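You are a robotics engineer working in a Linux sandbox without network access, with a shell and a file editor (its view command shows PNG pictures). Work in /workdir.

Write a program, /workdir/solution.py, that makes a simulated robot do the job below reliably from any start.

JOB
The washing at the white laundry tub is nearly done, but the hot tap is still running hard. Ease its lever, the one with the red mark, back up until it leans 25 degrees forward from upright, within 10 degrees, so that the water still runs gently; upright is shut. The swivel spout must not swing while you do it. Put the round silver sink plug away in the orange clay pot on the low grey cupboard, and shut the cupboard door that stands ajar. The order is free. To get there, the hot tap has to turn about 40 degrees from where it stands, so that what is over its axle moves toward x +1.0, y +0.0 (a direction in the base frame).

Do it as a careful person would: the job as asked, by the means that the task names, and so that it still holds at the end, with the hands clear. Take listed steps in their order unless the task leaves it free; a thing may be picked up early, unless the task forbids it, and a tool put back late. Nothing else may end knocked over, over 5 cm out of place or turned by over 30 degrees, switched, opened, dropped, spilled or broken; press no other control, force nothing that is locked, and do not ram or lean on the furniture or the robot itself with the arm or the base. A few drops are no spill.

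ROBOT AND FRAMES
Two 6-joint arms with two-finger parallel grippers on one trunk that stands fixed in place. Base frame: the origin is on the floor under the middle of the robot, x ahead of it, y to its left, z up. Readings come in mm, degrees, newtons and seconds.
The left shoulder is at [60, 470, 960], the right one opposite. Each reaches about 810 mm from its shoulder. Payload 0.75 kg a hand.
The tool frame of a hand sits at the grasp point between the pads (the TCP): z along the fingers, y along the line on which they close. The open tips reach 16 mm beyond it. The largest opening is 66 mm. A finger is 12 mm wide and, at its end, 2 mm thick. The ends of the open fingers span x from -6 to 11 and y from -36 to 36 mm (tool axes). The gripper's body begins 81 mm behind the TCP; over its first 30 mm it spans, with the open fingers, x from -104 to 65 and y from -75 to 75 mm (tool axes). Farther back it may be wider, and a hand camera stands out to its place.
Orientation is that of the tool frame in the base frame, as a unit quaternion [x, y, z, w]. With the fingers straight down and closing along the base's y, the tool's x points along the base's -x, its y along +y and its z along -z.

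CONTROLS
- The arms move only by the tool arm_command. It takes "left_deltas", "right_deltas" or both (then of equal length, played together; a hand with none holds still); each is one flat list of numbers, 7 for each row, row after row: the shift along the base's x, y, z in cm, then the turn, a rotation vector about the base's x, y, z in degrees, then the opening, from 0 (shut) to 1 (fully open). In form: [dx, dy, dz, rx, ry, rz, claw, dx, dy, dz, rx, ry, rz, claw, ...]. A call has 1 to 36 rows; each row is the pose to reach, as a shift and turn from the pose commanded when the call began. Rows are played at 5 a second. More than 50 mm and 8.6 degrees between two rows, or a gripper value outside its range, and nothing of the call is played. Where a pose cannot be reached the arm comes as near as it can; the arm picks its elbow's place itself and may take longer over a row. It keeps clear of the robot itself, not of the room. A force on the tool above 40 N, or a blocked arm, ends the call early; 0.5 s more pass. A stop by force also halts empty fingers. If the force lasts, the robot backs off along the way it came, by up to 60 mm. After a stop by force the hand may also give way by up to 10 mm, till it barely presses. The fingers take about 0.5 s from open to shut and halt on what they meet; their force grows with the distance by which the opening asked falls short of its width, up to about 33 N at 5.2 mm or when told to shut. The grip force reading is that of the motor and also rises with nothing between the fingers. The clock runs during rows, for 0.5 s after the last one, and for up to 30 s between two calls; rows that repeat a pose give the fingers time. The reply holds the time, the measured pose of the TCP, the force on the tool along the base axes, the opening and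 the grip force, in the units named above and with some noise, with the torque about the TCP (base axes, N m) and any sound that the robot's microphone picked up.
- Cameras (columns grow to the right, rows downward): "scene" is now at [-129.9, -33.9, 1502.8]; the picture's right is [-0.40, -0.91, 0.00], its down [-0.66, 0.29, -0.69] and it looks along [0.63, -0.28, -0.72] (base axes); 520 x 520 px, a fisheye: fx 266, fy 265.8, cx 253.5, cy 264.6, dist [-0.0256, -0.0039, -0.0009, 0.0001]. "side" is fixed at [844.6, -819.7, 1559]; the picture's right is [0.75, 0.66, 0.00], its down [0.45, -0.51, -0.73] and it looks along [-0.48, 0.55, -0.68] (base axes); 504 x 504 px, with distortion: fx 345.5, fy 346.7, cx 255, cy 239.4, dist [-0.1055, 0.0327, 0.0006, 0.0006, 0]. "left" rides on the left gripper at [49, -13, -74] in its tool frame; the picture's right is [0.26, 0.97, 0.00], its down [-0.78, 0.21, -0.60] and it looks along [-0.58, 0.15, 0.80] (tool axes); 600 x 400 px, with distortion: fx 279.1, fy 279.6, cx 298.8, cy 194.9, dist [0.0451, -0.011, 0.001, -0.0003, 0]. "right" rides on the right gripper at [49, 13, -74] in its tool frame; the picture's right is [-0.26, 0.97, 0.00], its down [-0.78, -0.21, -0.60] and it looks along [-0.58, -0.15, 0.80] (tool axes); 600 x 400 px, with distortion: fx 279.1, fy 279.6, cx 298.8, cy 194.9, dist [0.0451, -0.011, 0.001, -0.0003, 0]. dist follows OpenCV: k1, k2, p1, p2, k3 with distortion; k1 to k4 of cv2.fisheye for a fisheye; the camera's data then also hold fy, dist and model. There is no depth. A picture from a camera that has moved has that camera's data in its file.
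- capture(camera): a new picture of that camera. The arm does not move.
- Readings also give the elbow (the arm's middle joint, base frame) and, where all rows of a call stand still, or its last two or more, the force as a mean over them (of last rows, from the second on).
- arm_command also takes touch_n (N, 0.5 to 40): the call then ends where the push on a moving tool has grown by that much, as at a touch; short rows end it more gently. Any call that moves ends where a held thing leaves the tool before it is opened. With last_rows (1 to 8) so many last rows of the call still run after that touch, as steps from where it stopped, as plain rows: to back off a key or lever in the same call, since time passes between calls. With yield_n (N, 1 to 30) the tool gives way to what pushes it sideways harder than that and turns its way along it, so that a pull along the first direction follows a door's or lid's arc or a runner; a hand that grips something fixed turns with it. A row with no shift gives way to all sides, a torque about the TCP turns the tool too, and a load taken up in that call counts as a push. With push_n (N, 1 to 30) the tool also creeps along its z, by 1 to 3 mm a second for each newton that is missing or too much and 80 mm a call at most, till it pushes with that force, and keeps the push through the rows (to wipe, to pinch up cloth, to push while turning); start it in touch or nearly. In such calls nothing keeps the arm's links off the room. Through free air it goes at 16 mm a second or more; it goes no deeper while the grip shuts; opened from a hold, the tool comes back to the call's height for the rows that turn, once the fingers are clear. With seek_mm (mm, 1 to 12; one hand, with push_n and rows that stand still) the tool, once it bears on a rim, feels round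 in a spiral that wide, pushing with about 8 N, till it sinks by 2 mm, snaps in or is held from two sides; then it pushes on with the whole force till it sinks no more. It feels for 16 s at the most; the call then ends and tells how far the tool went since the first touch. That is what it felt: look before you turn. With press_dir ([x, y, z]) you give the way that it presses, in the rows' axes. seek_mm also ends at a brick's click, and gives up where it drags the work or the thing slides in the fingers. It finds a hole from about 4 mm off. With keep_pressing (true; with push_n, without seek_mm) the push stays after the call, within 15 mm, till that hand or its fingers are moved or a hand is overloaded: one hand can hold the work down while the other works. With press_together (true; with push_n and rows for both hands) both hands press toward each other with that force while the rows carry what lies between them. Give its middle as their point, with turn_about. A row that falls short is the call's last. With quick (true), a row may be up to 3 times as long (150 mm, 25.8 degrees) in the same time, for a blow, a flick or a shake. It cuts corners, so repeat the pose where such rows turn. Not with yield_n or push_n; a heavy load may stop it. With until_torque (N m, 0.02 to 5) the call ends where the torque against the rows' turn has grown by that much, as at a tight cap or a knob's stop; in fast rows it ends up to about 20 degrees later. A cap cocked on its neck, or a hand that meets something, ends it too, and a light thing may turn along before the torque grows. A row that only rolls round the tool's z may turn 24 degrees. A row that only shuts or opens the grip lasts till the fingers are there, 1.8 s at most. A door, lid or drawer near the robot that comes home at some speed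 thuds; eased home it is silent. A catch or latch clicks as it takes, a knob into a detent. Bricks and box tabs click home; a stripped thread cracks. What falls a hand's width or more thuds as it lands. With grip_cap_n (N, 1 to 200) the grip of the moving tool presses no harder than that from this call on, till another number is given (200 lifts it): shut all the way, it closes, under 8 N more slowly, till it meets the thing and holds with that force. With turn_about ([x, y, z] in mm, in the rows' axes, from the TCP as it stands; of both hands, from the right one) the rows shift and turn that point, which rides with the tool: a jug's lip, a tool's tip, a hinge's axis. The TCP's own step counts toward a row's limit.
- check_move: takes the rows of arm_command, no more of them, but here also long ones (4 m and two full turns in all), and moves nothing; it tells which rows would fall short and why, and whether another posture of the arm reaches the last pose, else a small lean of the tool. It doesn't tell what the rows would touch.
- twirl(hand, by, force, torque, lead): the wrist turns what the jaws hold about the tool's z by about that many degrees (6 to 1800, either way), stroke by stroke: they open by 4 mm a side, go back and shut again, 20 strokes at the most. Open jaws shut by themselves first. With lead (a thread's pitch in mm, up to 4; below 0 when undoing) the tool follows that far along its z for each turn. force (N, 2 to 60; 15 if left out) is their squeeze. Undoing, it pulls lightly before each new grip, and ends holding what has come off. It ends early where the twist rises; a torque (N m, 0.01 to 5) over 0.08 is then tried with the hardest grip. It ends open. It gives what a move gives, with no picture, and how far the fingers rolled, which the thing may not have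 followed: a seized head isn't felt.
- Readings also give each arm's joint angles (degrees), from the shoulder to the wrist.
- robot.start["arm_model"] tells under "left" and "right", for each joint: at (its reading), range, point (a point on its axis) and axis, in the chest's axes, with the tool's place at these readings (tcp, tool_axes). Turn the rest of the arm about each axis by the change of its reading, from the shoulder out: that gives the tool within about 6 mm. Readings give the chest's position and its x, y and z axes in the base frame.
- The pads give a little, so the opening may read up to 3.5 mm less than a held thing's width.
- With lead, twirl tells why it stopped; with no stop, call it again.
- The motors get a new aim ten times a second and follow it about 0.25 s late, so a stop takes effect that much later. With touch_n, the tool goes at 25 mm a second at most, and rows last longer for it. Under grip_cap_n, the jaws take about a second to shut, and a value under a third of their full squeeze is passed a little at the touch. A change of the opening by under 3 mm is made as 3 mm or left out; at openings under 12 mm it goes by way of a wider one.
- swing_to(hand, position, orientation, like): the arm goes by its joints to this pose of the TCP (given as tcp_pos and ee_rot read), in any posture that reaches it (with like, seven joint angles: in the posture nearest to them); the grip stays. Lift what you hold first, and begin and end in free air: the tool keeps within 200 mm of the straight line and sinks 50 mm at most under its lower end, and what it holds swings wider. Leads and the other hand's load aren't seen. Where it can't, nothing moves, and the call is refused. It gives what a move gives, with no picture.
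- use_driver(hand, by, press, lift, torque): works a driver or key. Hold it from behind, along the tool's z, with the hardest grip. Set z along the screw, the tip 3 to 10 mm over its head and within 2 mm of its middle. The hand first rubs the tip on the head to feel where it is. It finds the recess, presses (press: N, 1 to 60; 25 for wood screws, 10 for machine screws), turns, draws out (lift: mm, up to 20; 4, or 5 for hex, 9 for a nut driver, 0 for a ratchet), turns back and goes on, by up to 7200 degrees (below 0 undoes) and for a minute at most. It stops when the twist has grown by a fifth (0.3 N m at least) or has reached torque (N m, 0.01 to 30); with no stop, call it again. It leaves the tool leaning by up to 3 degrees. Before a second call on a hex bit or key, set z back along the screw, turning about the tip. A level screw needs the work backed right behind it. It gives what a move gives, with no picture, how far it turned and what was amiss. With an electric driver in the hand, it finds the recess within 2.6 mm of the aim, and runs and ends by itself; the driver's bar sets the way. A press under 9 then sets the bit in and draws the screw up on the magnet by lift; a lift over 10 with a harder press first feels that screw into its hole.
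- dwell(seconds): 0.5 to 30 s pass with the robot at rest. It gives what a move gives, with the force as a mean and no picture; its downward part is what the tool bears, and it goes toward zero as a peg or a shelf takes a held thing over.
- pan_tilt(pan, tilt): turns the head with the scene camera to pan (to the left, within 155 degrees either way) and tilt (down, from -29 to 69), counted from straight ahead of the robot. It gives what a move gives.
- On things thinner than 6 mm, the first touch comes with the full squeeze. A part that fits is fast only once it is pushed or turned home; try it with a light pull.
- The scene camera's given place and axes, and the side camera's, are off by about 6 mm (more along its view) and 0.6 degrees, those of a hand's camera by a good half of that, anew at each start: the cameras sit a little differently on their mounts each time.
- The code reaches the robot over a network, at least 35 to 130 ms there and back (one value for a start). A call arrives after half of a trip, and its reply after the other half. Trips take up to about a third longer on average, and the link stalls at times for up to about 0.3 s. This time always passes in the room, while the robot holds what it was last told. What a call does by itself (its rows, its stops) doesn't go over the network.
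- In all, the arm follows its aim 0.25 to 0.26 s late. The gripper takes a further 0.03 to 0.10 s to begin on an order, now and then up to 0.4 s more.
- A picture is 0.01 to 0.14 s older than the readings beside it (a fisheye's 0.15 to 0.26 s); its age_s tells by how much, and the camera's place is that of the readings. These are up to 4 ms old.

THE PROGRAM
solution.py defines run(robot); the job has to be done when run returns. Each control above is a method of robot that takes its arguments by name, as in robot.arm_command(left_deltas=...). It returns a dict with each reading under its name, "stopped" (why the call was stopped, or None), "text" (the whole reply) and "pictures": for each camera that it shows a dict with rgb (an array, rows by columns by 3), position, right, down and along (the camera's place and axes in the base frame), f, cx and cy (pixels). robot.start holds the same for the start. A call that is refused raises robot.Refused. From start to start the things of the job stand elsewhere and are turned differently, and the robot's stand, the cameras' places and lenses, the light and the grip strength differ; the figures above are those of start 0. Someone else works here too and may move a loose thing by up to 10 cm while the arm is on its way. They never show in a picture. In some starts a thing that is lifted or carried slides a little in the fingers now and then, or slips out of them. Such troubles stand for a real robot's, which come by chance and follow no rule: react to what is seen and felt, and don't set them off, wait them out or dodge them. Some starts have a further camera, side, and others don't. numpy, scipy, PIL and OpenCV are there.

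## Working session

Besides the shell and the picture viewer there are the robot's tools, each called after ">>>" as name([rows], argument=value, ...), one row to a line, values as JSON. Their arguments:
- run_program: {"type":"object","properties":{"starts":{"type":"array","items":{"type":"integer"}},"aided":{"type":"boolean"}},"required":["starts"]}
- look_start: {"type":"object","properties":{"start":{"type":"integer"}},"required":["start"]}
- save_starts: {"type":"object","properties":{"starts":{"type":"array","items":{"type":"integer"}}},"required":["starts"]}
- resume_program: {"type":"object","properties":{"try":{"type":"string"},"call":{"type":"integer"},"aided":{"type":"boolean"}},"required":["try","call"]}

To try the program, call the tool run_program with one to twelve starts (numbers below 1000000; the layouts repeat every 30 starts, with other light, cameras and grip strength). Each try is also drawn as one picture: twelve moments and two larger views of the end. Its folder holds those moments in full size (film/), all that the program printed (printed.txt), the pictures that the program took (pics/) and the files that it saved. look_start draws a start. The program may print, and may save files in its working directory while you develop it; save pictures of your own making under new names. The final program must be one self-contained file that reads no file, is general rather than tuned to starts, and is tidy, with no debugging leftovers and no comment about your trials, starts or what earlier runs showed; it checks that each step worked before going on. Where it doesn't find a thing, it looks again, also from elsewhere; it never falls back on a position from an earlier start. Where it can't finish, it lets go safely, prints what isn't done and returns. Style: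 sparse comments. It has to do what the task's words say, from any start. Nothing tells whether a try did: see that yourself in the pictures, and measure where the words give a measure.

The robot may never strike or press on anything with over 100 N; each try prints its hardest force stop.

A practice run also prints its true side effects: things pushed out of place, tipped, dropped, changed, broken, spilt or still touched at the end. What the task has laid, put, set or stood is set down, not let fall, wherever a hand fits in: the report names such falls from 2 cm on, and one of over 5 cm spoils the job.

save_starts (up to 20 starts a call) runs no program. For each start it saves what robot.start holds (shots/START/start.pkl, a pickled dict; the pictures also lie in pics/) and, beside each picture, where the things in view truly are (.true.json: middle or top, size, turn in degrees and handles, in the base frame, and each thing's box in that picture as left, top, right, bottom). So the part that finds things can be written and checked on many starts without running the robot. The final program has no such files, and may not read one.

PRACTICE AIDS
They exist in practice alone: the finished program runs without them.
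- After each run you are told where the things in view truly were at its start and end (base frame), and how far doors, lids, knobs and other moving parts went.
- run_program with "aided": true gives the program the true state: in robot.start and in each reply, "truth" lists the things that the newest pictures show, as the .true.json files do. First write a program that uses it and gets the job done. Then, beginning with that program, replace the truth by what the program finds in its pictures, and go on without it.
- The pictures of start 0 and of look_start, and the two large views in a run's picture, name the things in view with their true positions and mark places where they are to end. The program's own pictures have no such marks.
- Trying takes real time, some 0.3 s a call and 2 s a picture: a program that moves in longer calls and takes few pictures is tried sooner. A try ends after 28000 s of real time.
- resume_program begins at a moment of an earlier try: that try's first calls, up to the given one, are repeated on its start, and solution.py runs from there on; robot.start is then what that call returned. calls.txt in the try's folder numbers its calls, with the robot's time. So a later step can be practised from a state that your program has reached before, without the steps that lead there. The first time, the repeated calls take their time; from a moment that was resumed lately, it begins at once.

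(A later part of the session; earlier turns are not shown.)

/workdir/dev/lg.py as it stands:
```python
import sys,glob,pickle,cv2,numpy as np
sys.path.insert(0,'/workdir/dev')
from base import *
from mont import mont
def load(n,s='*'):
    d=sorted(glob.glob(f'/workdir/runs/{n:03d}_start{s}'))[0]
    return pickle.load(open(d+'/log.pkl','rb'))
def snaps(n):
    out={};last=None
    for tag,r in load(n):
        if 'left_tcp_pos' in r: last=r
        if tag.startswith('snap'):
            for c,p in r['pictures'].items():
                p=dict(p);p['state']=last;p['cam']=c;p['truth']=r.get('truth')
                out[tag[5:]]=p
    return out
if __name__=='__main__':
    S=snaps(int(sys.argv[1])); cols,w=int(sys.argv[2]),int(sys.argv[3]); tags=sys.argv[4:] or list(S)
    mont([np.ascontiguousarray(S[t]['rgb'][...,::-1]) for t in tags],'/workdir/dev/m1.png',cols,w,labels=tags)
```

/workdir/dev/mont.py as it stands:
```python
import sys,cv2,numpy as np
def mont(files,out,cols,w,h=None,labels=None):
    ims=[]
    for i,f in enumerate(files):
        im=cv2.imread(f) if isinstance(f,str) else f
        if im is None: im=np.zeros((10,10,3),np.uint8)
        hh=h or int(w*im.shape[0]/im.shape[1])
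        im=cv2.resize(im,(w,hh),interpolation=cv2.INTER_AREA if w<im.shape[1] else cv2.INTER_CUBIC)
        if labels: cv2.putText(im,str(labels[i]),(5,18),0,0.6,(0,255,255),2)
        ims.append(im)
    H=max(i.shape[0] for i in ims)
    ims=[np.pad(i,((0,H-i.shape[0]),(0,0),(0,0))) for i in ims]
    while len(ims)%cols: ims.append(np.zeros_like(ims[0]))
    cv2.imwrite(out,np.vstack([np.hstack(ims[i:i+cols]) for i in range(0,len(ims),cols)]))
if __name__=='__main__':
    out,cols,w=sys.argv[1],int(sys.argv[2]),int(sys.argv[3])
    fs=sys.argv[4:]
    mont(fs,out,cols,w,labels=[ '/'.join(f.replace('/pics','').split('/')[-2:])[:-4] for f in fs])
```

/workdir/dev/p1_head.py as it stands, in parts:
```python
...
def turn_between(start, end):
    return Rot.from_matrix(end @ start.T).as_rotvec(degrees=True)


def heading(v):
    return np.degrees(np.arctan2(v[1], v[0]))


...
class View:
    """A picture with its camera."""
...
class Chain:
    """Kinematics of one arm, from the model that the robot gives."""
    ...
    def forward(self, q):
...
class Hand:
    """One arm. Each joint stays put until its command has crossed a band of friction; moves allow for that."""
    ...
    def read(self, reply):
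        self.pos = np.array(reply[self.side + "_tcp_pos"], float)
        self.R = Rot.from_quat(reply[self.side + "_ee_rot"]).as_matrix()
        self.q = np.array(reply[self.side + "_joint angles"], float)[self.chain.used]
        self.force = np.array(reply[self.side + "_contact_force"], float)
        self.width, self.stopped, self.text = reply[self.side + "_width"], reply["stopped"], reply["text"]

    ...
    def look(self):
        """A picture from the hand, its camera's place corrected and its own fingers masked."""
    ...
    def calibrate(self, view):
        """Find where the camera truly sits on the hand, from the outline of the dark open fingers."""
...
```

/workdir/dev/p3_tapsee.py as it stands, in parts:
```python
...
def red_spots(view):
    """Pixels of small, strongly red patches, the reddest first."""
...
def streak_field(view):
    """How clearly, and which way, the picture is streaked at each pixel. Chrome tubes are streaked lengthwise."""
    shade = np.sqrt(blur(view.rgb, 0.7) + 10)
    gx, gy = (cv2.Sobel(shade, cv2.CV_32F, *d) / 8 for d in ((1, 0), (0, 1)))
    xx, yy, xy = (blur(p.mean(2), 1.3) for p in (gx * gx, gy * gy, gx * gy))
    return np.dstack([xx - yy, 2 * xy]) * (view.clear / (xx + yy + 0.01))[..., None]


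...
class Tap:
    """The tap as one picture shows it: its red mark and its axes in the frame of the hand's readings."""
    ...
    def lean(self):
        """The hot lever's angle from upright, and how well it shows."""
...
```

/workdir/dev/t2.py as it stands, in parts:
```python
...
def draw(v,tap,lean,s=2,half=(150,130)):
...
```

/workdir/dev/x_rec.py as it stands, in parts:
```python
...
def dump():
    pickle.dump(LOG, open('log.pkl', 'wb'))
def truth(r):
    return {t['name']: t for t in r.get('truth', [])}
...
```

>>> run_program(starts=[0,2,3,4,7,9,11,13], aided=true)

```text
start 0: the program ran to its end; ended at 34 s after 24 calls; force stops 0; side effects: none; picture: runs/008_start0/film.png
truly, at the start (base frame, mm): hot tap middle [815.0, -417.0, 919.0], turned to 65.0 degrees (shut 0.0, open 85.0); plug middle [646.0, 213.0, 813.0], turned -54.0 degrees; clay pot middle [614.0, 60.0, 858.0], turned 180.0 degrees; right low cupboard door middle [391.0, 46.0, 441.0], turned to 25.0 degrees (shut 0.0, open 108.0); tap spout middle [756.0, -480.0, 1130.0], turned to 0.0 degrees (shut 0.0, open 60.0)
truly, at the end (base frame, mm): hot tap middle [825.0, -417.0, 929.0], turned to 25.8 degrees (shut 0.0, open 85.0); plug middle [646.0, 213.0, 813.0], turned -54.0 degrees; clay pot middle [614.0, 60.0, 858.0], turned 180.0 degrees; right low cupboard door middle [391.0, 46.0, 441.0], turned to 25.0 degrees (shut 0.0, open 108.0); tap spout middle [756.0, -480.0, 1130.0], turned to 0.0 degrees (shut 0.0, open 60.0); cold tap middle [834.0, -544.0, 931.0], turned to 0.0 degrees (shut 0.0, open 85.0); sponge middle [614.0, -50.0, 816.0]
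truly, parts that move: hot tap turns from 0 (shut) to 85 (open) degrees: 65 at the start, 25.8 to 65 on the way, 25.8 at the end; right low cupboard door turns from 0 (shut) to 108 (open) degrees: 25 at the start, 25 to 25 on the way, 25 at the end; tap spout turns from 0 (shut) to 60 (open) degrees: 0 at the start, 0 to 0 on the way, 0 at the end; cold tap turns from 0 (shut) to 85 (open) degrees: 0 at the start, 0 to 0 on the way, 0 at the end
1 cal True [ 2.7  2.9 -3.9] | tap=65.0 door=25.0
3 see_tap [] | tap=65.0 door=25.0
5 see_tap [(0.36, array([ 844.7, -379.9,  961.3]), array([-5.7, -4.1,  3.5]), array([62.5,  0.3]))] | tap=65.0 door=25.0
7 see_tap [(0.37, array([ 853.2, -409.8,  931.1]), array([-7.7, -1.4,  0.4]), array([65. ,  0.5]))] | tap=65.0 door=25.0 tap=0.0
7 lean 65.0 | tap=65.0 door=25.0 tap=0.0
9 see_tap [(0.39, array([ 842.7, -378.9,  918.3]), array([-7. ,  0.1,  0.7]), array([86. ,  0.4]))] | tap=65.0 door=25.0 tap=0.0
11 see_tap [(0.31, array([ 845.6, -382. ,  922.8]), array([-6. , -1.4,  0.2]), array([75.5,  0.5]))] | tap=65.0 door=25.0 tap=0.0
13 see_tap [(0.31, array([ 847.8, -387.1,  921. ]), array([-6.3, -2.2, -1.9]), array([70. ,  0.4]))] | tap=65.0 door=25.0 tap=0.0
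16 grip 10.9 [ 789.  -388.1  948.8] [ 13.4  52.9  60.1  63.6 -29.8 -55.9] | tap=65.0 door=25.0 tap=0.0
17 turn 58.3 [ 1.3 -2.7 -1.2] 9.1 [-27.4  -3.4   5.2] [ 13.2  53.5  57.6  67.9 -29.1 -60.7] None | tap=60.1 door=25.0 tap=0.0
18 turn 46.6 [ 2.2 -4.5 -1.9] 8.6 [-27.5  -5.4   6.2] [ 13.   54.6  53.6  73.  -28.1 -66.5] None | tap=47.8 door=25.0 tap=0.0
19 turn 35.2 [ 2.5 -6.2 -2.5] 8.6 [-32.3  -5.6   4.8] [ 12.8  56.5  48.4  79.  -27.3 -73.5] None | tap=34.9 door=25.0 tap=0.0
20 turn 24.7 [ 2.8 -7.5 -3.3] 8.3 [-31.5  -5.7   6.3] [ 12.5  59.2  42.1  85.9 -26.7 -82.6] None | tap=25.9 door=25.0 tap=0.0
24 see_tap [(0.36, array([ 839. , -392.6,  934.1]), array([-6.9, -0.9,  1.8]), array([30. ,  0.6]))] | tap=25.8 door=25.0 tap=0.0
24 lean 30.0 | tap=25.8 door=25.0 tap=0.0

start 2: the program ran to its end; ended at 26 s after 19 calls; force stops 1, the hardest at 40 N; side effects: none; picture: runs/008_start2/film.png
truly, at the start (base frame, mm): hot tap middle [815.0, -417.0, 919.0], turned to 65.0 degrees (shut 0.0, open 85.0); plug middle [618.0, 199.0, 813.0], turned -12.0 degrees; clay pot middle [591.0, 60.0, 858.0], turned 180.0 degrees; right low cupboard door middle [391.0, 46.0, 441.0], turned to 25.0 degrees (shut 0.0, open 108.0); tap spout middle [756.0, -480.0, 1130.0], turned to 0.0 degrees (shut 0.0, open 60.0)
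truly, at the end (base frame, mm): hot tap middle [816.0, -417.0, 920.0], turned to 62.0 degrees (shut 0.0, open 85.0); plug middle [618.0, 199.0, 813.0], turned -12.0 degrees; clay pot middle [591.0, 60.0, 858.0], turned 180.0 degrees; right low cupboard door middle [391.0, 46.0, 441.0], turned to 25.0 degrees (shut 0.0, open 108.0); tap spout middle [756.0, -480.0, 1130.0], turned to 0.0 degrees (shut 0.0, open 60.0); cold tap middle [834.0, -544.0, 931.0], turned to 0.0 degrees (shut 0.0, open 85.0); sponge middle [591.0, -50.0, 816.0]
truly, parts that move: hot tap turns from 0 (shut) to 85 (open) degrees: 65 at the start, 62 to 65 on the way, 62 at the end; right low cupboard door turns from 0 (shut) to 108 (open) degrees: 25 at the start, 25 to 25 on the way, 25 at the end; tap spout turns from 0 (shut) to 60 (open) degrees: 0 at the start, 0 to 0 on the way, 0 at the end; cold tap turns from 0 (shut) to 85 (open) degrees: 0 at the start, 0 to 0 on the way, 0 at the end
1 cal True [ 1.5 -1.4  2.2] | tap=65.0 door=25.0
3 see_tap [(0.39, array([ 858. , -372.5,  918.6]), array([-2. , -1.3,  0.9]), array([71. ,  0.3]))] | tap=65.0 door=25.0
5 see_tap [(0.37, array([ 867.1, -403.5,  917.3]), array([-1.6,  1.1, -1.3]), array([67. ,  0.6]))] | tap=65.0 door=25.0 tap=0.0
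5 lean 67.0 | tap=65.0 door=25.0 tap=0.0
7 see_tap [(0.42, array([ 851. , -390.1,  906.6]), array([-3.4,  3. , -2.2]), array([76. ,  0.4]))] | tap=65.0 door=25.0 tap=0.0
9 see_tap [(0.39, array([ 842.9, -389.6,  908.7]), array([-3.5, -0.4,  2. ]), array([70. ,  0.5]))] | tap=65.0 door=25.0 tap=0.0
11 see_tap [(0.36, array([ 840.9, -390.3,  908.3]), array([-3.1,  2.1, -1. ]), array([78. ,  0.4]))] | tap=65.0 door=25.0 tap=0.0
14 grip 14.0 [ 781.4 -390.6  937.3] [ 13.3  52.2  63.6  60.3 -30.8 -51.8] | tap=64.9 door=25.0 tap=0.0
15 turn 62.1 [ 0.3 -0.1 -0.2] 14.0 [11.5  2.3  0.7] [ 13.3  52.3  62.9  61.  -30.5 -52.5] stopped in row 3 (right hand): the force on the tool passed its limit at 40 N (the readings are from after the stop); the commanded pose is now the measured one | tap=62.0 door=25.0 tap=0.0
19 see_tap [(0.36, array([ 864.8, -397.8,  915.6]), array([-2.6, -0.2, -0. ]), array([63. ,  0.5]))] | tap=62.0 door=25.0 tap=0.0
19 lean 63.0 | tap=62.0 door=25.0 tap=0.0

start 3: the program ran to its end; ended at 29 s after 22 calls; force stops 1, the hardest at 40 N; side effects: none; picture: runs/008_start3/film.png
truly, at the start (base frame, mm): hot tap middle [815.0, -416.0, 919.0], turned to 65.0 degrees (shut 0.0, open 85.0); plug middle [562.0, 185.0, 813.0], turned -149.0 degrees; clay pot middle [626.0, 60.0, 858.0], turned -180.0 degrees; right low cupboard door middle [391.0, 46.0, 441.0], turned to 25.0 degrees (shut 0.0, open 108.0); tap spout middle [756.0, -480.0, 1130.0], turned to 0.0 degrees (shut 0.0, open 60.0)
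truly, at the end (base frame, mm): hot tap middle [816.0, -416.0, 921.0], turned to 59.8 degrees (shut 0.0, open 85.0); plug middle [562.0, 185.0, 813.0], turned -149.0 degrees; clay pot middle [626.0, 60.0, 858.0], turned -180.0 degrees; right low cupboard door middle [391.0, 46.0, 441.0], turned to 25.0 degrees (shut 0.0, open 108.0); tap spout middle [756.0, -480.0, 1130.0], turned to 0.0 degrees (shut 0.0, open 60.0); cold tap middle [834.0, -544.0, 931.0], turned to 0.0 degrees (shut 0.0, open 85.0); sponge middle [626.0, -50.0, 816.0]
truly, parts that move: hot tap turns from 0 (shut) to 85 (open) degrees: 65 at the start, 59.8 to 65 on the way, 59.8 at the end; right low cupboard door turns from 0 (shut) to 108 (open) degrees: 25 at the start, 25 to 25 on the way, 25 at the end; tap spout turns from 0 (shut) to 60 (open) degrees: 0 at the start, 0 to 0 on the way, 0 at the end; cold tap turns from 0 (shut) to 85 (open) degrees: 0 at the start, 0 to 0 on the way, 0 at the end
1 cal True [-1.  -0.  -0.5] | tap=65.0 door=25.0
3 see_tap [(0.44, array([ 863.4, -385.7,  896.6]), array([-0.1,  0.5,  0.2]), array([70.5,  0.2]))] | tap=65.0 door=25.0
5 see_tap [(0.34, array([ 853.3, -393.7,  906.2]), array([1.3, 1.3, 0.9]), array([66.5,  0.5]))] | tap=65.0 door=25.0 tap=0.0
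5 lean 66.5 | tap=65.0 door=25.0 tap=0.0
8 see_tap [(0.4, array([ 847.5, -401.9,  896. ]), array([-0.8, -0.1, -0.1]), array([70. ,  0.5]))] | tap=65.0 door=25.0 tap=0.0
10 see_tap [(0.39, array([ 849.7, -402.1,  897.5]), array([-0.7,  0.1, -1.1]), array([75. ,  0.4]))] | tap=65.0 door=25.0 tap=0.0
12 see_tap [(0.35, array([ 853.7, -403.1,  900.3]), array([-0.3,  0.7, -1.1]), array([71.5,  0.4]))] | tap=65.0 door=25.0 tap=0.0
17 grip 13.9 [ 793.9 -401.2  929.1] [ 11.7  55.1  59.6  58.9 -28.7 -51.4] | tap=65.0 door=25.0 tap=0.0
18 turn 60.1 [ 0.5  0.1 -0.3] 14.0 [11.1  1.6  1. ] [ 11.8  55.4  58.1  61.3 -28.2 -54. ] stopped in row 4 (right hand): the force on the tool passed its limit at 40 N (the readings are from after the stop); the commanded pose is now the measured one | tap=59.8 door=25.0 tap=0.0
22 see_tap [(0.35, array([ 858.3, -397.1,  904.6]), array([-0.4,  1.8, -0.2]), array([64. ,  0.5]))] | tap=59.8 door=25.0 tap=0.0
22 lean 64.0 | tap=59.8 door=25.0 tap=0.0

start 4: the program ran to its end; ended at 32 s after 23 calls; force stops 0; side effects: none; picture: runs/008_start4/film.png
truly, at the start (base frame, mm): hot tap middle [815.0, -417.0, 919.0], turned to 65.0 degrees (shut 0.0, open 85.0); plug middle [547.0, 200.0, 813.0], turned -25.0 degrees; clay pot middle [570.0, 27.0, 858.0], turned 180.0 degrees; right low cupboard door middle [391.0, 46.0, 441.0], turned to 25.0 degrees (shut 0.0, open 108.0); tap spout middle [756.0, -480.0, 1130.0], turned to 0.0 degrees (shut 0.0, open 60.0); sponge middle [570.0, -83.0, 816.0]
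truly, at the end (base frame, mm): hot tap middle [826.0, -417.0, 929.0], turned to 21.4 degrees (shut 0.0, open 85.0); plug middle [547.0, 200.0, 813.0], turned -25.0 degrees; clay pot middle [570.0, 27.0, 858.0], turned 180.0 degrees; right low cupboard door middle [391.0, 46.0, 441.0], turned to 25.0 degrees (shut 0.0, open 108.0); tap spout middle [756.0, -480.0, 1130.0], turned to 0.0 degrees (shut 0.0, open 60.0); cold tap middle [834.0, -544.0, 931.0], turned to 0.0 degrees (shut 0.0, open 85.0); sponge middle [570.0, -83.0, 816.0]
truly, parts that move: hot tap turns from 0 (shut) to 85 (open) degrees: 65 at the start, 21.4 to 65 on the way, 21.4 at the end; right low cupboard door turns from 0 (shut) to 108 (open) degrees: 25 at the start, 25 to 25 on the way, 25 at the end; tap spout turns from 0 (shut) to 60 (open) degrees: 0 at the start, 0 to 0 on the way, 0 at the end; cold tap turns from 0 (shut) to 85 (open) degrees: 0 at the start, 0 to 0 on the way, 0 at the end
1 cal True [-3.4 -0.   1.2] | tap=65.0 door=25.0
3 see_tap [(0.42, array([ 793.5, -429.5,  883.3]), array([ 4. , -0. , -0.8]), array([60. ,  0.1]))] | tap=65.0 door=25.0
5 see_tap [(0.35, array([ 814.2, -423.7,  897.2]), array([ 4.7, -0.9, -1.3]), array([67. ,  0.3]))] | tap=65.0 door=25.0 tap=0.0
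5 lean 67.0 | tap=65.0 door=25.0 tap=0.0
7 see_tap [(0.42, array([ 819.1, -433.2,  901.1]), array([ 4.6, -2. ,  0.3]), array([54.5,  0.4]))] | tap=65.0 door=25.0 tap=0.0
9 see_tap [(0.4, array([ 828.4, -432.5,  904.4]), array([ 5. , -2.9,  0.2]), array([40.5,  0.3]))] | tap=65.0 door=25.0 tap=0.0
11 see_tap [(0.39, array([ 829.7, -428.5,  904.8]), array([ 5.1, -2.2, -0.9]), array([51. ,  0.4]))] | tap=65.0 door=25.0 tap=0.0
14 grip 12.8 [ 768.8 -423.6  928.8] [  9.7  49.1  71.8  47.2 -30.4 -39.5] | tap=65.0 door=25.0 tap=0.0
15 turn 58.7 [ 1.2  0.9 -0.7] 13.1 [-16.7   1.9  -5.2] [  9.7  49.   70.1  50.2 -28.6 -42.9] None | tap=58.3 door=25.0 tap=0.0
16 turn 48.5 [ 1.8  2.1 -1.2] 13.1 [-33.   -1.2   4.2] [  9.5  49.3  67.4  53.7 -26.9 -47.2] None | tap=47.3 door=25.0 tap=0.0
17 turn 38.0 [ 2.2  3.  -1.7] 13.1 [-31.4   0.1   3.7] [  9.4  50.2  64.1  57.7 -25.2 -51.7] None | tap=36.3 door=25.0 tap=0.0
18 turn 27.1 [ 2.6  4.2 -2.5] 12.8 [-31.    0.7   3.8] [  9.2  51.8  59.7  62.6 -23.7 -57.2] None | tap=24.5 door=25.0 tap=0.0
19 turn 24.6 [ 2.7  4.4 -2.7] 12.8 [-31.7   1.    4. ] [  9.2  52.4  58.5  63.8 -23.3 -58.5] None | tap=21.5 door=25.0 tap=0.0
23 see_tap [(0.38, array([ 831.1, -426.1,  893.4]), array([ 5.1,  0.2, -4.4]), array([24.5,  0.6]))] | tap=21.4 door=25.0 tap=0.0
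23 lean 24.5 | tap=21.4 door=25.0 tap=0.0

start 7: the program ran to its end; ended at 26 s after 19 calls; force stops 1, the hardest at 40 N; side effects: none; picture: runs/008_start7/film.png
truly, at the start (base frame, mm): hot tap middle [815.0, -417.0, 919.0], turned to 65.0 degrees (shut 0.0, open 85.0); plug middle [630.0, 192.0, 813.0], turned -126.0 degrees; clay pot middle [595.0, 60.0, 858.0], turned 180.0 degrees; right low cupboard door middle [391.0, 46.0, 441.0], turned to 25.0 degrees (shut 0.0, open 108.0); tap spout middle [756.0, -480.0, 1130.0], turned to 0.0 degrees (shut 0.0, open 60.0)
truly, at the end (base frame, mm): hot tap middle [816.0, -417.0, 920.0], turned to 63.2 degrees (shut 0.0, open 85.0); plug middle [630.0, 192.0, 813.0], turned -126.0 degrees; clay pot middle [595.0, 60.0, 858.0], turned 180.0 degrees; right low cupboard door middle [391.0, 46.0, 441.0], turned to 25.0 degrees (shut 0.0, open 108.0); tap spout middle [756.0, -480.0, 1130.0], turned to 0.0 degrees (shut 0.0, open 60.0); cold tap middle [834.0, -544.0, 931.0], turned to 0.0 degrees (shut 0.0, open 85.0); sponge middle [595.0, -50.0, 816.0]
truly, parts that move: hot tap turns from 0 (shut) to 85 (open) degrees: 65 at the start, 63.2 to 65 on the way, 63.2 at the end; right low cupboard door turns from 0 (shut) to 108 (open) degrees: 25 at the start, 25 to 25 on the way, 25 at the end; tap spout turns from 0 (shut) to 60 (open) degrees: 0 at the start, 0 to 0 on the way, 0 at the end; cold tap turns from 0 (shut) to 85 (open) degrees: 0 at the start, 0 to 0 on the way, 0 at the end
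1 cal True [ 0.5 -0.2  0.6] | tap=65.0 door=25.0
3 see_tap [(0.42, array([ 856.2, -394.7,  920.3]), array([-1.6, -0.2,  0.1]), array([71. ,  0.3]))] | tap=65.0 door=25.0
5 see_tap [(0.38, array([ 856.1, -406.5,  915.9]), array([-2.2, -0.5, -1.9]), array([65.5,  0.5]))] | tap=65.0 door=25.0 tap=0.0
5 lean 65.5 | tap=65.0 door=25.0 tap=0.0
7 see_tap [(0.43, array([ 844. , -392.7,  909.7]), array([-1.7,  1.7,  0.1]), array([77. ,  0.5]))] | tap=65.0 door=25.0 tap=0.0
9 see_tap [(0.35, array([ 840.7, -393.2,  910.4]), array([-1.5, -1.1,  0.4]), array([71. ,  0.4]))] | tap=65.0 door=25.0 tap=0.0
11 see_tap [(0.37, array([ 842.6, -394.5,  910.2]), array([-1.4, -0.9,  0.7]), array([65.5,  0.4]))] | tap=65.0 door=25.0 tap=0.0
14 grip 13.9 [ 781.5 -394.8  937.2] [ 12.7  52.   64.1  58.5 -30.3 -50.3] | tap=65.0 door=25.0 tap=0.0
15 turn 63.0 [ 0.6 -0.1 -0.4] 14.1 [4.8 1.6 1.4] [ 12.8  52.2  63.2  60.6 -30.2 -51.9] stopped in row 3 (right hand): the force on the tool passed its limit at 40 N (the readings are from after the stop); the commanded pose is now the measured one | tap=63.2 door=25.0 tap=0.0
19 see_tap [(0.35, array([ 859.2, -406.8,  916.1]), array([-1.8, -3.5, -1.7]), array([62. ,  0.6]))] | tap=63.2 door=25.0 tap=0.0
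19 lean 62.0 | tap=63.2 door=25.0 tap=0.0

start 9: the program ran to its end; ended at 35 s after 25 calls; force stops 0; side effects: none; picture: runs/008_start9/film.png
truly, at the start (base frame, mm): hot tap middle [815.0, -417.0, 919.0], turned to 65.0 degrees (shut 0.0, open 85.0); plug middle [538.0, 201.0, 813.0], turned -111.0 degrees; clay pot middle [638.0, 60.0, 858.0], turned 180.0 degrees; right low cupboard door middle [391.0, 46.0, 441.0], turned to 25.0 degrees (shut 0.0, open 108.0); tap spout middle [756.0, -480.0, 1130.0], turned to 0.0 degrees (shut 0.0, open 60.0)
truly, at the end (base frame, mm): hot tap middle [825.0, -417.0, 929.0], turned to 26.2 degrees (shut 0.0, open 85.0); plug middle [538.0, 201.0, 813.0], turned -111.0 degrees; clay pot middle [638.0, 60.0, 858.0], turned 180.0 degrees; right low cupboard door middle [391.0, 46.0, 441.0], turned to 25.0 degrees (shut 0.0, open 108.0); tap spout middle [756.0, -480.0, 1130.0], turned to 0.0 degrees (shut 0.0, open 60.0); cold tap middle [834.0, -544.0, 931.0], turned to 0.0 degrees (shut 0.0, open 85.0); sponge middle [638.0, -50.0, 816.0]
truly, parts that move: hot tap turns from 0 (shut) to 85 (open) degrees: 65 at the start, 26.2 to 65 on the way, 26.2 at the end; right low cupboard door turns from 0 (shut) to 108 (open) degrees: 25 at the start, 25 to 25 on the way, 25 at the end; tap spout turns from 0 (shut) to 60 (open) degrees: 0 at the start, 0 to 0 on the way, 0 at the end; cold tap turns from 0 (shut) to 85 (open) degrees: 0 at the start, 0 to 0 on the way, 0 at the end
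1 cal True [-0.8  2.  -4.3] | tap=65.0 door=25.0
3 see_tap [(0.42, array([ 845. , -414.9,  942.9]), array([-7.7,  0.4, -0.6]), array([63.5,  0.3]))] | tap=65.0 door=25.0
5 see_tap [(0.39, array([ 808.9, -410.6,  926.6]), array([-7.4,  0.3,  2.4]), array([62.5,  0.4]))] | tap=65.0 door=25.0 tap=0.0
5 lean 62.5 | tap=65.0 door=25.0 tap=0.0
7 see_tap [(0.41, array([ 835.6, -400.2,  927.8]), array([-8.4, -1. , -0.4]), array([76. ,  0.6]))] | tap=65.0 door=25.0 tap=0.0
9 see_tap [(0.31, array([ 822.2, -402.1,  925.7]), array([-8.4, -1.7,  1.7]), array([68. ,  0.4]))] | tap=65.0 door=25.0 tap=0.0
11 see_tap [(0.3, array([ 834.2, -406.6,  923.3]), array([-7.5, -1.1, -1.9]), array([67. ,  0.4]))] | tap=65.0 door=25.0 tap=0.0
14 grip 13.0 [ 775.3 -403.8  949. ] [ 12.   49.1  67.4  57.  -30.  -49.8] | tap=64.9 door=25.0 tap=0.0
15 turn 60.5 [ 1.4 -1.6 -1.3] 13.0 [-34.8  -4.9   3.5] [ 11.8  49.2  65.9  60.  -28.6 -53. ] None | tap=60.9 door=25.0 tap=0.0
16 turn 48.0 [ 2.4 -3.9 -1.9] 13.0 [-31.   -3.9   4.1] [ 11.5  50.1  62.2  64.3 -27.2 -58.1] None | tap=44.8 door=25.0 tap=0.0
19 turn 36.3 [ 2.9 -5.4 -2.7] 11.0 [20.1  1.3 -9.2] [ 11.3  51.7  57.8  69.  -26.1 -63.9] None | tap=34.4 door=25.0 tap=0.0
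20 turn 28.7 [ 3.8 -6.8 -4.2] 12.0 [-28.   -4.7   4. ] [ 11.   53.2  53.9  74.1 -25.  -68.1] None | tap=28.9 door=25.0 tap=0.0
21 turn 25.1 [ 3.9 -7.2 -4.6] 12.0 [-32.3  -4.    2.6] [ 10.9  54.   52.1  76.6 -24.5 -71. ] None | tap=26.2 door=25.0 tap=0.0
25 see_tap [(0.37, array([ 824.4, -418.1,  924.7]), array([-7.1,  2.4, -0.1]), array([28.5,  0.7]))] | tap=26.2 door=25.0 tap=0.0
25 lean 28.5 | tap=26.2 door=25.0 tap=0.0

start 11: the program ran to its end; ended at 25 s after 19 calls; force stops 1, the hardest at 40 N; side effects: none; picture: runs/008_start11/film.png
truly, at the start (base frame, mm): hot tap middle [815.0, -366.0, 919.0], turned to 65.0 degrees (shut 0.0, open 85.0); plug middle [520.0, 193.0, 813.0], turned 167.0 degrees; clay pot middle [570.0, 74.0, 858.0], turned -180.0 degrees; right low cupboard door middle [391.0, 96.0, 441.0], turned to 25.0 degrees (shut 0.0, open 108.0); tap spout middle [756.0, -430.0, 1130.0], turned to 0.0 degrees (shut 0.0, open 60.0); sponge middle [570.0, -36.0, 816.0]
truly, at the end (base frame, mm): hot tap middle [816.0, -366.0, 920.0], turned to 62.0 degrees (shut 0.0, open 85.0); plug middle [520.0, 193.0, 813.0], turned 167.0 degrees; clay pot middle [570.0, 74.0, 858.0], turned -180.0 degrees; right low cupboard door middle [391.0, 96.0, 441.0], turned to 25.0 degrees (shut 0.0, open 108.0); tap spout middle [756.0, -430.0, 1130.0], turned to 0.0 degrees (shut 0.0, open 60.0); cold tap middle [834.0, -494.0, 931.0], turned to 0.0 degrees (shut 0.0, open 85.0); sponge middle [570.0, -36.0, 816.0]
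truly, parts that move: hot tap turns from 0 (shut) to 85 (open) degrees: 65 at the start, 62 to 65 on the way, 62 at the end; right low cupboard door turns from 0 (shut) to 108 (open) degrees: 25 at the start, 25 to 25 on the way, 25 at the end; tap spout turns from 0 (shut) to 60 (open) degrees: 0 at the start, 0 to 0 on the way, 0 at the end; cold tap turns from 0 (shut) to 85 (open) degrees: 0 at the start, 0 to 0 on the way, 0 at the end
1 cal True [-4.3  1.1  0.7] | tap=65.0 door=25.0
3 see_tap [(0.49, array([ 833.1, -371.6,  929.4]), array([ 0.3, -0.7, -0.1]), array([79. ,  0.1]))] | tap=65.0 door=25.0
5 see_tap [(0.4, array([ 827.7, -366.2,  918.4]), array([-0.9, -0.7, -3.5]), array([66. ,  0.5]))] | tap=65.0 door=25.0 tap=0.0
5 lean 66.0 | tap=65.0 door=25.0 tap=0.0
7 see_tap [(0.43, array([ 833.5, -352.2,  925.7]), array([ 0.1, -3.4, -0.9]), array([73.5,  0.5]))] | tap=65.0 door=25.0 tap=0.0
9 see_tap [(0.39, array([ 826.5, -352.8,  922.7]), array([-0.4, -3.3,  0.3]), array([69. ,  0.4]))] | tap=65.0 door=25.0 tap=0.0
11 see_tap [(0.37, array([ 829.4, -354.6,  921.4]), array([-0. , -3.6, -0.4]), array([69.5,  0.4]))] | tap=65.0 door=25.0 tap=0.0
14 grip 13.4 [ 769.  -352.8  945.2] [ 17.3  50.9  64.8  63.7 -33.7 -54.6] | tap=65.0 door=25.0 tap=0.0
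15 turn 62.2 [ 0.6 -0.2 -0.3] 13.4 [9.5 3.9 0.3] [ 17.3  51.   63.9  65.1 -33.4 -56.3] stopped in row 3 (right hand): the force on the tool passed its limit at 40 N (the readings are from after the stop); the commanded pose is now the measured one | tap=62.0 door=25.0 tap=0.0
19 see_tap [(0.38, array([ 807.3, -353. ,  923.7]), array([-0.4, -0. ,  0.2]), array([63. ,  0.4]))] | tap=62.0 door=25.0 tap=0.0
19 lean 63.0 | tap=62.0 door=25.0 tap=0.0

start 13: the program ran to its end; ended at 27 s after 19 calls; force stops 1, the hardest at 40 N; side effects: none; picture: runs/008_start13/film.png
truly, at the start (base frame, mm): hot tap middle [815.0, -416.0, 919.0], turned to 65.0 degrees (shut 0.0, open 85.0); plug middle [525.0, 200.0, 813.0], turned 47.0 degrees; clay pot middle [531.0, 60.0, 858.0], turned -180.0 degrees; right low cupboard door middle [391.0, 46.0, 441.0], turned to 25.0 degrees (shut 0.0, open 108.0); tap spout middle [756.0, -480.0, 1130.0], turned to 0.0 degrees (shut 0.0, open 60.0); sponge middle [531.0, -50.0, 816.0]
truly, at the end (base frame, mm): hot tap middle [816.0, -416.0, 919.0], turned to 63.5 degrees (shut 0.0, open 85.0); plug middle [525.0, 200.0, 813.0], turned 47.0 degrees; clay pot middle [531.0, 60.0, 858.0], turned -180.0 degrees; right low cupboard door middle [391.0, 46.0, 441.0], turned to 25.0 degrees (shut 0.0, open 108.0); tap spout middle [756.0, -480.0, 1130.0], turned to 0.0 degrees (shut 0.0, open 60.0); cold tap middle [834.0, -544.0, 931.0], turned to 0.0 degrees (shut 0.0, open 85.0); sponge middle [531.0, -50.0, 816.0]
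truly, parts that move: hot tap turns from 0 (shut) to 85 (open) degrees: 65 at the start, 63.5 to 65 on the way, 63.5 at the end; right low cupboard door turns from 0 (shut) to 108 (open) degrees: 25 at the start, 25 to 25 on the way, 25 at the end; tap spout turns from 0 (shut) to 60 (open) degrees: 0 at the start, 0 to 0 on the way, 0 at the end; cold tap turns from 0 (shut) to 85 (open) degrees: 0 at the start, 0 to 0 on the way, 0 at the end
1 cal True [ 5.9  1.5 -4.7] | tap=65.0 door=25.0
3 see_tap [(0.43, array([ 875.8, -378.1,  926.4]), array([-3.4,  0.7, -0.6]), array([74. ,  0.3]))] | tap=65.0 door=25.0
5 see_tap [(0.36, array([ 857.7, -402.8,  921.6]), array([-3.5,  0.1,  1.4]), array([65. ,  0.6]))] | tap=65.0 door=25.0 tap=0.0
5 lean 65.0 | tap=65.0 door=25.0 tap=0.0
7 see_tap [(0.41, array([ 849.9, -388.5,  910.1]), array([-4.5,  1.9, -1.1]), array([84. ,  0.4]))] | tap=65.0 door=25.0 tap=0.0
9 see_tap [(0.35, array([ 852.9, -391.5,  912.1]), array([-4.3, -1.3, -1.1]), array([68.5,  0.5]))] | tap=65.0 door=25.0 tap=0.0
11 see_tap [(0.36, array([ 856. , -394.5,  912.8]), array([-3.9, -0.4, -4. ]), array([75.5,  0.4]))] | tap=65.0 door=25.0 tap=0.0
14 grip 13.4 [ 796.3 -393.2  938.3] [ 12.7  55.3  57.5  63.6 -28.9 -56.5] | tap=65.0 door=25.0 tap=0.0
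15 turn 63.8 [ 0.3 -0.3 -0.3] 13.2 [ 9.3  2.4 -0.1] [ 12.6  55.4  56.9  64.8 -28.7 -58. ] stopped in row 3 (right hand): the force on the tool passed its limit at 40 N (the readings are from after the stop); the commanded pose is now the measured one | tap=63.5 door=25.0 tap=0.0
19 see_tap [(0.39, array([ 862.5, -401. ,  919.1]), array([-4.4, -0.2, -0.5]), array([65. ,  0.5]))] | tap=63.5 door=25.0 tap=0.0
19 lean 65.0 | tap=63.5 door=25.0 tap=0.0
```

```bash
cd /workdir/dev; cat > f1.py <<'E'
import sys
from lg import load
exec(open('p1_head.py').read())
np.set_printoptions(linewidth=200,precision=2,suppress=True)
n=int(sys.argv[1]);side=sys.argv[2]
for s in sys.argv[3:]:
    L=load(n,s);ch=Chain(L[0][2],side);last=None;print('start',s)
    for i,(nm,kw,r,_) in enumerate(L):
        if side+'_tcp_pos' not in r: continue
        q=np.array(r[side+'_joint angles'])[ch.used];p,R,J=ch.forward(q)
        J=np.degrees(J);F=np.array(r[side+'_contact_force']);T=np.array(r[side+'_torque'])
        tau=J[:3].T@F/1000+J[3:].T@T/200
        if last is not None: print(i,nm[:5],'dq',(q-last).round(1),'tau',tau,'F',F,T,'STOP' if r['stopped'] else '')
        last=q
E
python3 f1.py 8 right 4 9 7
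```

```text
start 4
2 swing dq [ 101.4   -9.8   43.8  109.4 -153.1  -28.3] tau [ 1.1   0.57 -2.89 -1.09  1.94 -0.06] F [9.1 7.4 0. ] [ 0.16 -0.03  0.4 ] 
4 arm_c dq [-23.5  37.6 -33.6 -12.7   1.4   9.7] tau [-2.56 -0.87  3.44  1.31 -2.39  0.07] F [-15.1  -8.5   1.8] [0.19 0.06 0.13] 
6 arm_c dq [-13.4   2.3  14.5 -55.3   5.5  40.4] tau [ 0.49 -3.36 -2.88 -0.59 -0.54  0.03] F [3.7 1.1 6.2] [0.15 0.45 0.11] 
8 arm_c dq [ -4.5   5.  -10.1  -2.6   6.3  -1.3] tau [-0.58 -2.81  1.62  0.64 -1.35  0.13] F [-16.5  -1.7   4.9] [ 0.02 -0.31 -0.3 ] 
10 arm_c dq [ -1.7   5.3 -12.    3.    6.   -5.4] tau [-1.   -2.71  1.98  0.51 -1.43 -0.03] F [-20.   -2.5   4.5] [-0.13 -0.33 -0.16] 
12 arm_c dq [ -0.8   5.4 -11.3   5.8   4.7  -6.8] tau [-0.84 -2.88  1.83  0.42 -1.57 -0.03] F [-22.8  -2.2   4.6] [-0.14 -0.35 -0.2 ] 
14 arm_c dq [ 0.3  0.3 -0.3 -0.4  0.4  0.3] tau [ 1.03 -3.44 -0.73 -0.21 -0.23  0.01] F [-7.9  0.3  5.8] [0.18 0.44 0.46] 
15 arm_c dq [ 0.  -0.1 -1.7  3.   1.8 -3.4] tau [ 1.86  4.02  5.09  0.67  0.63 -0.01] F [-16.7   1.9  -5.2] [-0.08 -0.11 -0.28] 
16 arm_c dq [-0.2  0.3 -2.7  3.5  1.7 -4.3] tau [ 0.51 -2.67  3.38  0.42 -1.36 -0.13] F [-33.   -1.2   4.2] [-0.21 -0.23 -0.15] 
17 arm_c dq [-0.1  0.9 -3.3  4.   1.7 -4.5] tau [ 1.38 -2.55  2.98  0.28 -1.15 -0.14] F [-31.4   0.1   3.7] [-0.22 -0.21 -0.18] 
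18 arm_c dq [-0.2  1.6 -4.4  4.9  1.5 -5.5] tau [ 1.76 -2.8   2.47  0.23 -1.12 -0.1 ] F [-31.    0.7   3.8] [-0.17 -0.15 -0.21] 
19 arm_c dq [ 0.   0.6 -1.2  1.2  0.4 -1.3] tau [ 2.05 -2.95  2.38  0.18 -1.11 -0.12] F [-31.7   1.    4. ] [-0.19 -0.15 -0.2 ] 
20 arm_c dq [-0.8  0.  -0.2  0.4  0.  -0.1] tau [-0.57 -2.97  0.84  0.09 -1.06 -0.09] F [-19.5  -1.9   4.2] [-0.06  0.07  0.11] 
21 arm_c dq [  3.8 -14.9  30.  -18.1 -13.3  22.6] tau [ 1.44  5.03 -1.07 -0.41  2.15  0.08] F [21.6  3.7 -7.3] [0.19 0.33 0.17] 
22 arm_c dq [ 15.7  -3.1  -8.4  55.1 -15.9 -40.4] tau [-3.11 -0.11  3.85  1.13 -2.61 -0.04] F [-16.3  -9.7  -0.4] [ 0.11 -0.07  0.4 ] 
start 9
2 swing dq [ 101.2    6.5   34.3  109.4 -160.7  -28.6] tau [-0.25 -1.93 -2.13 -0.99  0.12 -0.05] F [ 2.3 -0.5  5.1] [ 0.16 -0.02  0.38] 
4 arm_c dq [-25.4  44.1 -55.1  -1.5  -0.1 -10.9] tau [-3.52 -0.93  3.13  0.71 -3.08 -0.02] F [-16.9 -10.5  -0.2] [ 0.07 -0.14  0.36] 
6 arm_c dq [ -9.4  -7.   35.8 -60.6   9.2  55.3] tau [ 1.03 -0.27 -2.28 -0.66  0.58  0.06] F [8.9 2.8 0.8] [0.17 0.33 0.17] 
8 arm_c dq [ -2.4   8.7 -17.4   3.8   7.6  -7.8] tau [-1.2  -2.63  1.53  0.49 -1.55 -0.04] F [-16.   -3.8   3.8] [-0.14 -0.31 -0.18] 
10 arm_c dq [-2.2  3.3 -5.7 -0.2  2.2 -1. ] tau [-0.78 -3.09  1.12  0.51 -1.56  0.11] F [-16.8  -2.6   4.4] [ 0.   -0.28 -0.3 ] 
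12 arm_c dq [ -1.9   7.7 -14.7   6.    5.6  -8.7] tau [-1.06 -3.17  1.19  0.32 -1.8  -0.05] F [-20.8  -3.1   4.4] [-0.15 -0.27 -0.27] 
14 arm_c dq [-0.3  0.1 -0.2  0.2  0.6 -0.5] tau [ 0.19 -2.49  0.94  0.14 -1.1  -0.07] F [-16.5  -1.1   3.6] [-0.12 -0.13 -0.12] 
15 arm_c dq [-0.2  0.1 -1.5  3.   1.4 -3.2] tau [-1.5  -2.29  3.93  0.73 -2.11 -0.18] F [-34.8  -4.9   3.5] [-0.25 -0.09 -0.25] 
16 arm_c dq [-0.3  0.9 -3.7  4.3  1.4 -5.1] tau [-1.16 -3.08  2.59  0.45 -2.13 -0.16] F [-31.   -3.9   4.1] [-0.24 -0.09 -0.3 ] 
17 arm_c dq [-0.2  1.7 -4.7  5.6  1.2 -8.1] tau [-2.51 -2.86  2.49  0.11 -2.28 -0.56] F [-29.9  -5.9   4.1] [-0.51  0.33 -0.05] 
18 arm_c dq [ 0.  -0.1  0.2 -0.5 -0.3  0.7] tau [ 0.03  7.86  1.59 -0.51  1.5  -0.8 ] F [ 25.2   2.8 -10.1] [-0.9   0.02 -0.46] 
19 arm_c dq [ 0.   0.   0.1 -0.4  0.2  1.6] tau [-1.15  6.81  1.52 -0.69  0.42 -0.98] F [20.1  1.3 -9.2] [-1.24 -0.38 -0.84] 
20 arm_c dq [-0.3  1.5 -3.9  5.1  1.1 -4.2] tau [-2.43 -3.15  1.7  -0.25 -2.83 -0.72] F [-28.   -4.7   4. ] [-0.85  0.02 -0.66] 
21 arm_c dq [-0.1  0.8 -1.8  2.5  0.5 -2.9] tau [-1.84 -2.2   2.69 -0.13 -2.97 -0.73] F [-32.3  -4.    2.6] [-0.9   0.   -0.84] 
22 arm_c dq [ 0.4  0.  -1.   0.9  0.3  1.4] tau [-1.78 -3.08  0.19  0.14 -1.19  0.04] F [-16.8  -4.4   3.8] [0.13 0.13 0.37] 
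23 arm_c dq [  4.8 -16.8  32.2 -21.8 -11.4  24.1] tau [ 1.52  4.71 -1.03 -0.38  2.21  0.06] F [21.1  4.9 -5.9] [0.16 0.33 0.19] 
24 arm_c dq [ 13.6  -1.5 -10.   49.4 -19.9 -36.1] tau [-4.03 -0.86  3.27  0.77 -3.1  -0.05] F [-16.  -11.6   0.1] [ 0.05 -0.12  0.39] 
start 7
2 swing dq [ 101.1   -9.4   44.5  109.4 -153.6  -28.6] tau [ 1.85  1.4  -3.18 -1.1   2.63 -0.08] F [10.7 10.6 -1.7] [ 0.14 -0.01  0.39] 
4 arm_c dq [-23.7  48.  -61.   -1.4  -2.  -10.1] tau [-3.91  0.07  4.4   1.16 -4.   -0.03] F [-21.8 -12.8  -1.4] [ 0.05 -0.11  0.31] 
6 arm_c dq [-12.4  -5.1  29.5 -59.3  15.1  50.6] tau [ 1.04 -3.36 -3.39 -0.75 -0.42  0.06] F [5.6 2.5 5.4] [ 0.09  0.15 -0.02] 
8 arm_c dq [-0.9  5.5 -9.   2.   2.7 -3.6] tau [-1.88 -2.69  2.1   0.73 -1.87 -0.04] F [-19.6  -5.3   4.4] [-0.14 -0.28 -0.2 ] 
10 arm_c dq [-1.9  4.1 -8.   1.9  3.7 -3.6] tau [-0.71 -3.42  1.58  0.5  -1.68 -0.01] F [-21.4  -3.4   5.6] [-0.05 -0.09 -0.15] 
12 arm_c dq [ -1.8   5.8 -11.6   5.    4.7  -6.8] tau [-1.73 -4.09  1.13  0.4  -2.27 -0.01] F [-25.1  -4.7   6.2] [-0.1  -0.26 -0.21] 
14 arm_c dq [ 0.   0.1 -0.5  0.9  0.2 -0.5] tau [-1.5  -3.57  1.23  0.27 -1.52 -0.07] F [-22.8  -5.    5.8] [0.01 0.08 0.42] 
15 arm_c dq [ 0.1  0.2 -0.9  2.1  0.1 -1.6] tau [ 1.23 -0.83 -1.14 -0.22  0.78  0.1 ] F [4.8 1.6 1.4] [0.25 0.35 0.43] STOP
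16 arm_c dq [ 0.   0.   0.1 -0.6  0.   0.5] tau [ 0.21 -0.33 -0.52 -0.09  0.25  0.01] F [2.6 0.4 0.6] [0.07 0.18 0.12] 
17 arm_c dq [  4.8 -13.5  28.  -10.6 -11.4  15. ] tau [ 1.52  5.53 -0.63 -0.44  2.55  0.05] F [19.9  5.1 -9.1] [0.16 0.36 0.18] 
18 arm_c dq [ 12.8   0.9 -22.   56.3 -14.5 -46.1] tau [-3.49 -0.94  3.85  1.01 -3.6  -0.05] F [-20.7 -12.3   0.6] [ 0.08 -0.13  0.44] 
```

```bash
cd /workdir/dev; cat > ds.py <<'E'
import pickle,json,time,sys,glob
from lg import load,snaps,mont
for f in ('p1_head','p2_plugsee','p3_tapsee'): exec(open('/workdir/dev/'+f+'.py').read())
np.set_printoptions(linewidth=200,precision=1,suppress=True,legacy='1.25')
class Fake:
    def __init__(s,d): s.start=d;s.now=d
    def capture(s,camera): return s.now
def views(n,s,side):
    L=load(n,s);F=Fake(L[0][2]);h=Hand(F,side);h.calibrate(h.look());out=[]
    for i,(nm,kw,r,_) in enumerate(L):
        if side+'_tcp_pos' in r: h.read(r)
        if nm=='capture' and kw['camera']==side:
            F.now=r;v=h.look();v.i=i;v.handR=h.R;v.tcp=h.pos;v.width=h.width;v.truth={t['name']:t for t in r.get('truth',[])};out.append(v)
    return out
def runs(n): return [int(d.split('start')[1]) for d in sorted(glob.glob(f'/workdir/runs/{n:03d}_start*'))]
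E
cat > t3.py <<'E'
exec(open('ds.py').read())
D={}
for n in (7,8):
    for s in runs(n):
        V=[v for v in views(n,s,'right') if v.width>60 and 'hot tap' in v.truth]
        app=[v for v in V if abs(heading(v.handR[:,2])+13)<3 and abs(v.handR[2,2])<.2]
        side=[v for v in V if heading(v.handR[:,2])<-19 and v.tcp[0]>550]
        for v in app+side: v.rgb=v.rgb.astype(np.uint8)
        D[(n,s)]=([v.__dict__ for v in app],[v.__dict__ for v in side]);print(n,s,[v.i for v in app],[v.i for v in side])
pickle.dump(D,open('tapset.pkl','wb'))
E
python3 t3.py
cat > t4.py <<'E'
exec(open('ds.py').read())
exec('def draw'+open('t2.py').read().split('def draw')[1].split('def masked')[0])
def mk(d):
    v=View.__new__(View);v.__dict__.update(d);v.rgb=v.rgb.astype(np.float32);return v
D={k:([mk(d) for d in a],[mk(d) for d in b]) for k,(a,b) in pickle.load(open('tapset.pkl','rb')).items()}
def fit(v):
    m=np.array(v.truth['hot tap']['pivot'])+[0,31.5,0];d=np.linalg.norm(m-v.pos)
    sp=list(red_spots(v))
    if not sp: return None
    return Tap(v,streak_field(v),sp[0],d*.8,d*1.25)
def evaluate(show=False):
    res=[];sd=[];ims=[];le=[]
    for k,(app,side) in D.items():
        T=[fit(v) for v in app];X=np.array([t.mark[0] if t else np.nan for t in T]);res.append(X-np.nanmedian(X))
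        S=[fit(v) for v in side];e=[t.lean()[0]-v.truth['hot tap']['now'] for t,v in zip(S,side)];le.append(e)
        if show: print(k,X,[round(t.fit,2) for t in T+S if t],np.array([turn_between(np.eye(3),t.axes)[1] for t in T if t]),np.array([t.mark[0] for t in S]),np.array(e))
        ims.append(draw(app[2],T[2],65,half=(130,110)))
    res=np.array(res);le=np.array(le);print('bias',np.nanmean(res,0),'rms',np.sqrt(np.nanmean(res**2,0)),'lean',le.mean(0),le.std(0))
    return ims
if __name__=='__main__':
    ims=evaluate(True);mont(ims[:9],'m1.png',3,520)
E
python3 t4.py
```

```text
7 1 [7, 9, 11, 13] [5, 26]
7 5 [7, 9, 11, 13] [5, 24]
7 8 [7, 9, 11, 13] [5, 24]
8 0 [9, 11, 13, 15] [7, 24]
8 11 [7, 9, 11, 13] [5, 19]
8 13 [7, 9, 11, 13] [5, 19]
8 2 [7, 9, 11, 13] [5, 19]
8 3 [8, 10, 12, 16] [5, 22]
8 4 [7, 9, 11, 13] [5, 23]
8 7 [7, 9, 11, 13] [5, 19]
8 9 [7, 9, 11, 13] [5, 25]
(7, 1) [839.2 824.6 819.2 818.4] [0.38, 0.39, 0.38, 0.36, 0.29, 0.33] [ 1.4  0.3 -0.4 -0.1] [835.1 841.6] [-1.5  2.5]
(7, 5) [836.6 843.2 831.8 838.4] [0.42, 0.41, 0.39, 0.38, 0.27, 0.35] [ 0.5 -0.5  1.3  2.3] [868.  843.6] [5.  2.9]
(7, 8) [832.9 834.4 832.5 828.1] [0.4, 0.4, 0.38, 0.36, 0.31, 0.29] [-1.2 -1.  -3.1 -4.6] [814.4 809.1] [0.5 3. ]
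(8, 0) [843.7 845.4 846.  831. ] [0.39, 0.31, 0.31, 0.21, 0.37, 0.36] [ 0.  -1.4 -1.8 -1.3] [853.6 838.4] [0.  4.2]
(8, 11) [832.7 826.2 831.6 817.1] [0.43, 0.39, 0.37, 0.33, 0.4, 0.38] [-3.6 -3.5 -3.3 -2.7] [828.1 813.6] [1. 0.]
(8, 13) [849.3 852.1 842.1 841.7] [0.41, 0.35, 0.36, 0.26, 0.36, 0.39] [ 2.2 -1.4  0.8  2.1] [857.6 861.8] [0.  1.5]
(8, 2) [851.2 852.6 849.3 852.4] [0.42, 0.39, 0.36, 0.36, 0.37, 0.36] [ 2.8 -0.5  0.7  0.4] [867.2 864.4] [2.5 1.5]
(8, 3) [847.2 850.4 851.5 853.6] [0.4, 0.39, 0.35, 0.33, 0.34, 0.35] [-0.2  0.   1.1  2.1] [853.7 858.5] [1.5 4.2]
(8, 4) [819.3 835.  827.2 828.2] [0.42, 0.4, 0.39, 0.35, 0.35, 0.38] [-2.  -1.3 -3.9  0.5] [815.6 831.3] [2.  3.1]
(8, 7) [843.1 840.8 835.5 847.9] [0.43, 0.35, 0.37, 0.35, 0.38, 0.35] [ 1.5 -1.2  1.5 -1. ] [856.  859.3] [ 0.5 -1.2]
(8, 9) [835.6 822.2 835.  819.7] [0.41, 0.31, 0.3, 0.27, 0.39, 0.37] [-1.1 -1.7 -1.   2.6] [809.4 804.5] [-2.5 -0.7]
bias [ 1.7  1.3 -0.9 -3.2] rms [6.5 4.1 3.7 6.7] lean [0.8 1.9] [1.9 1.8]
```

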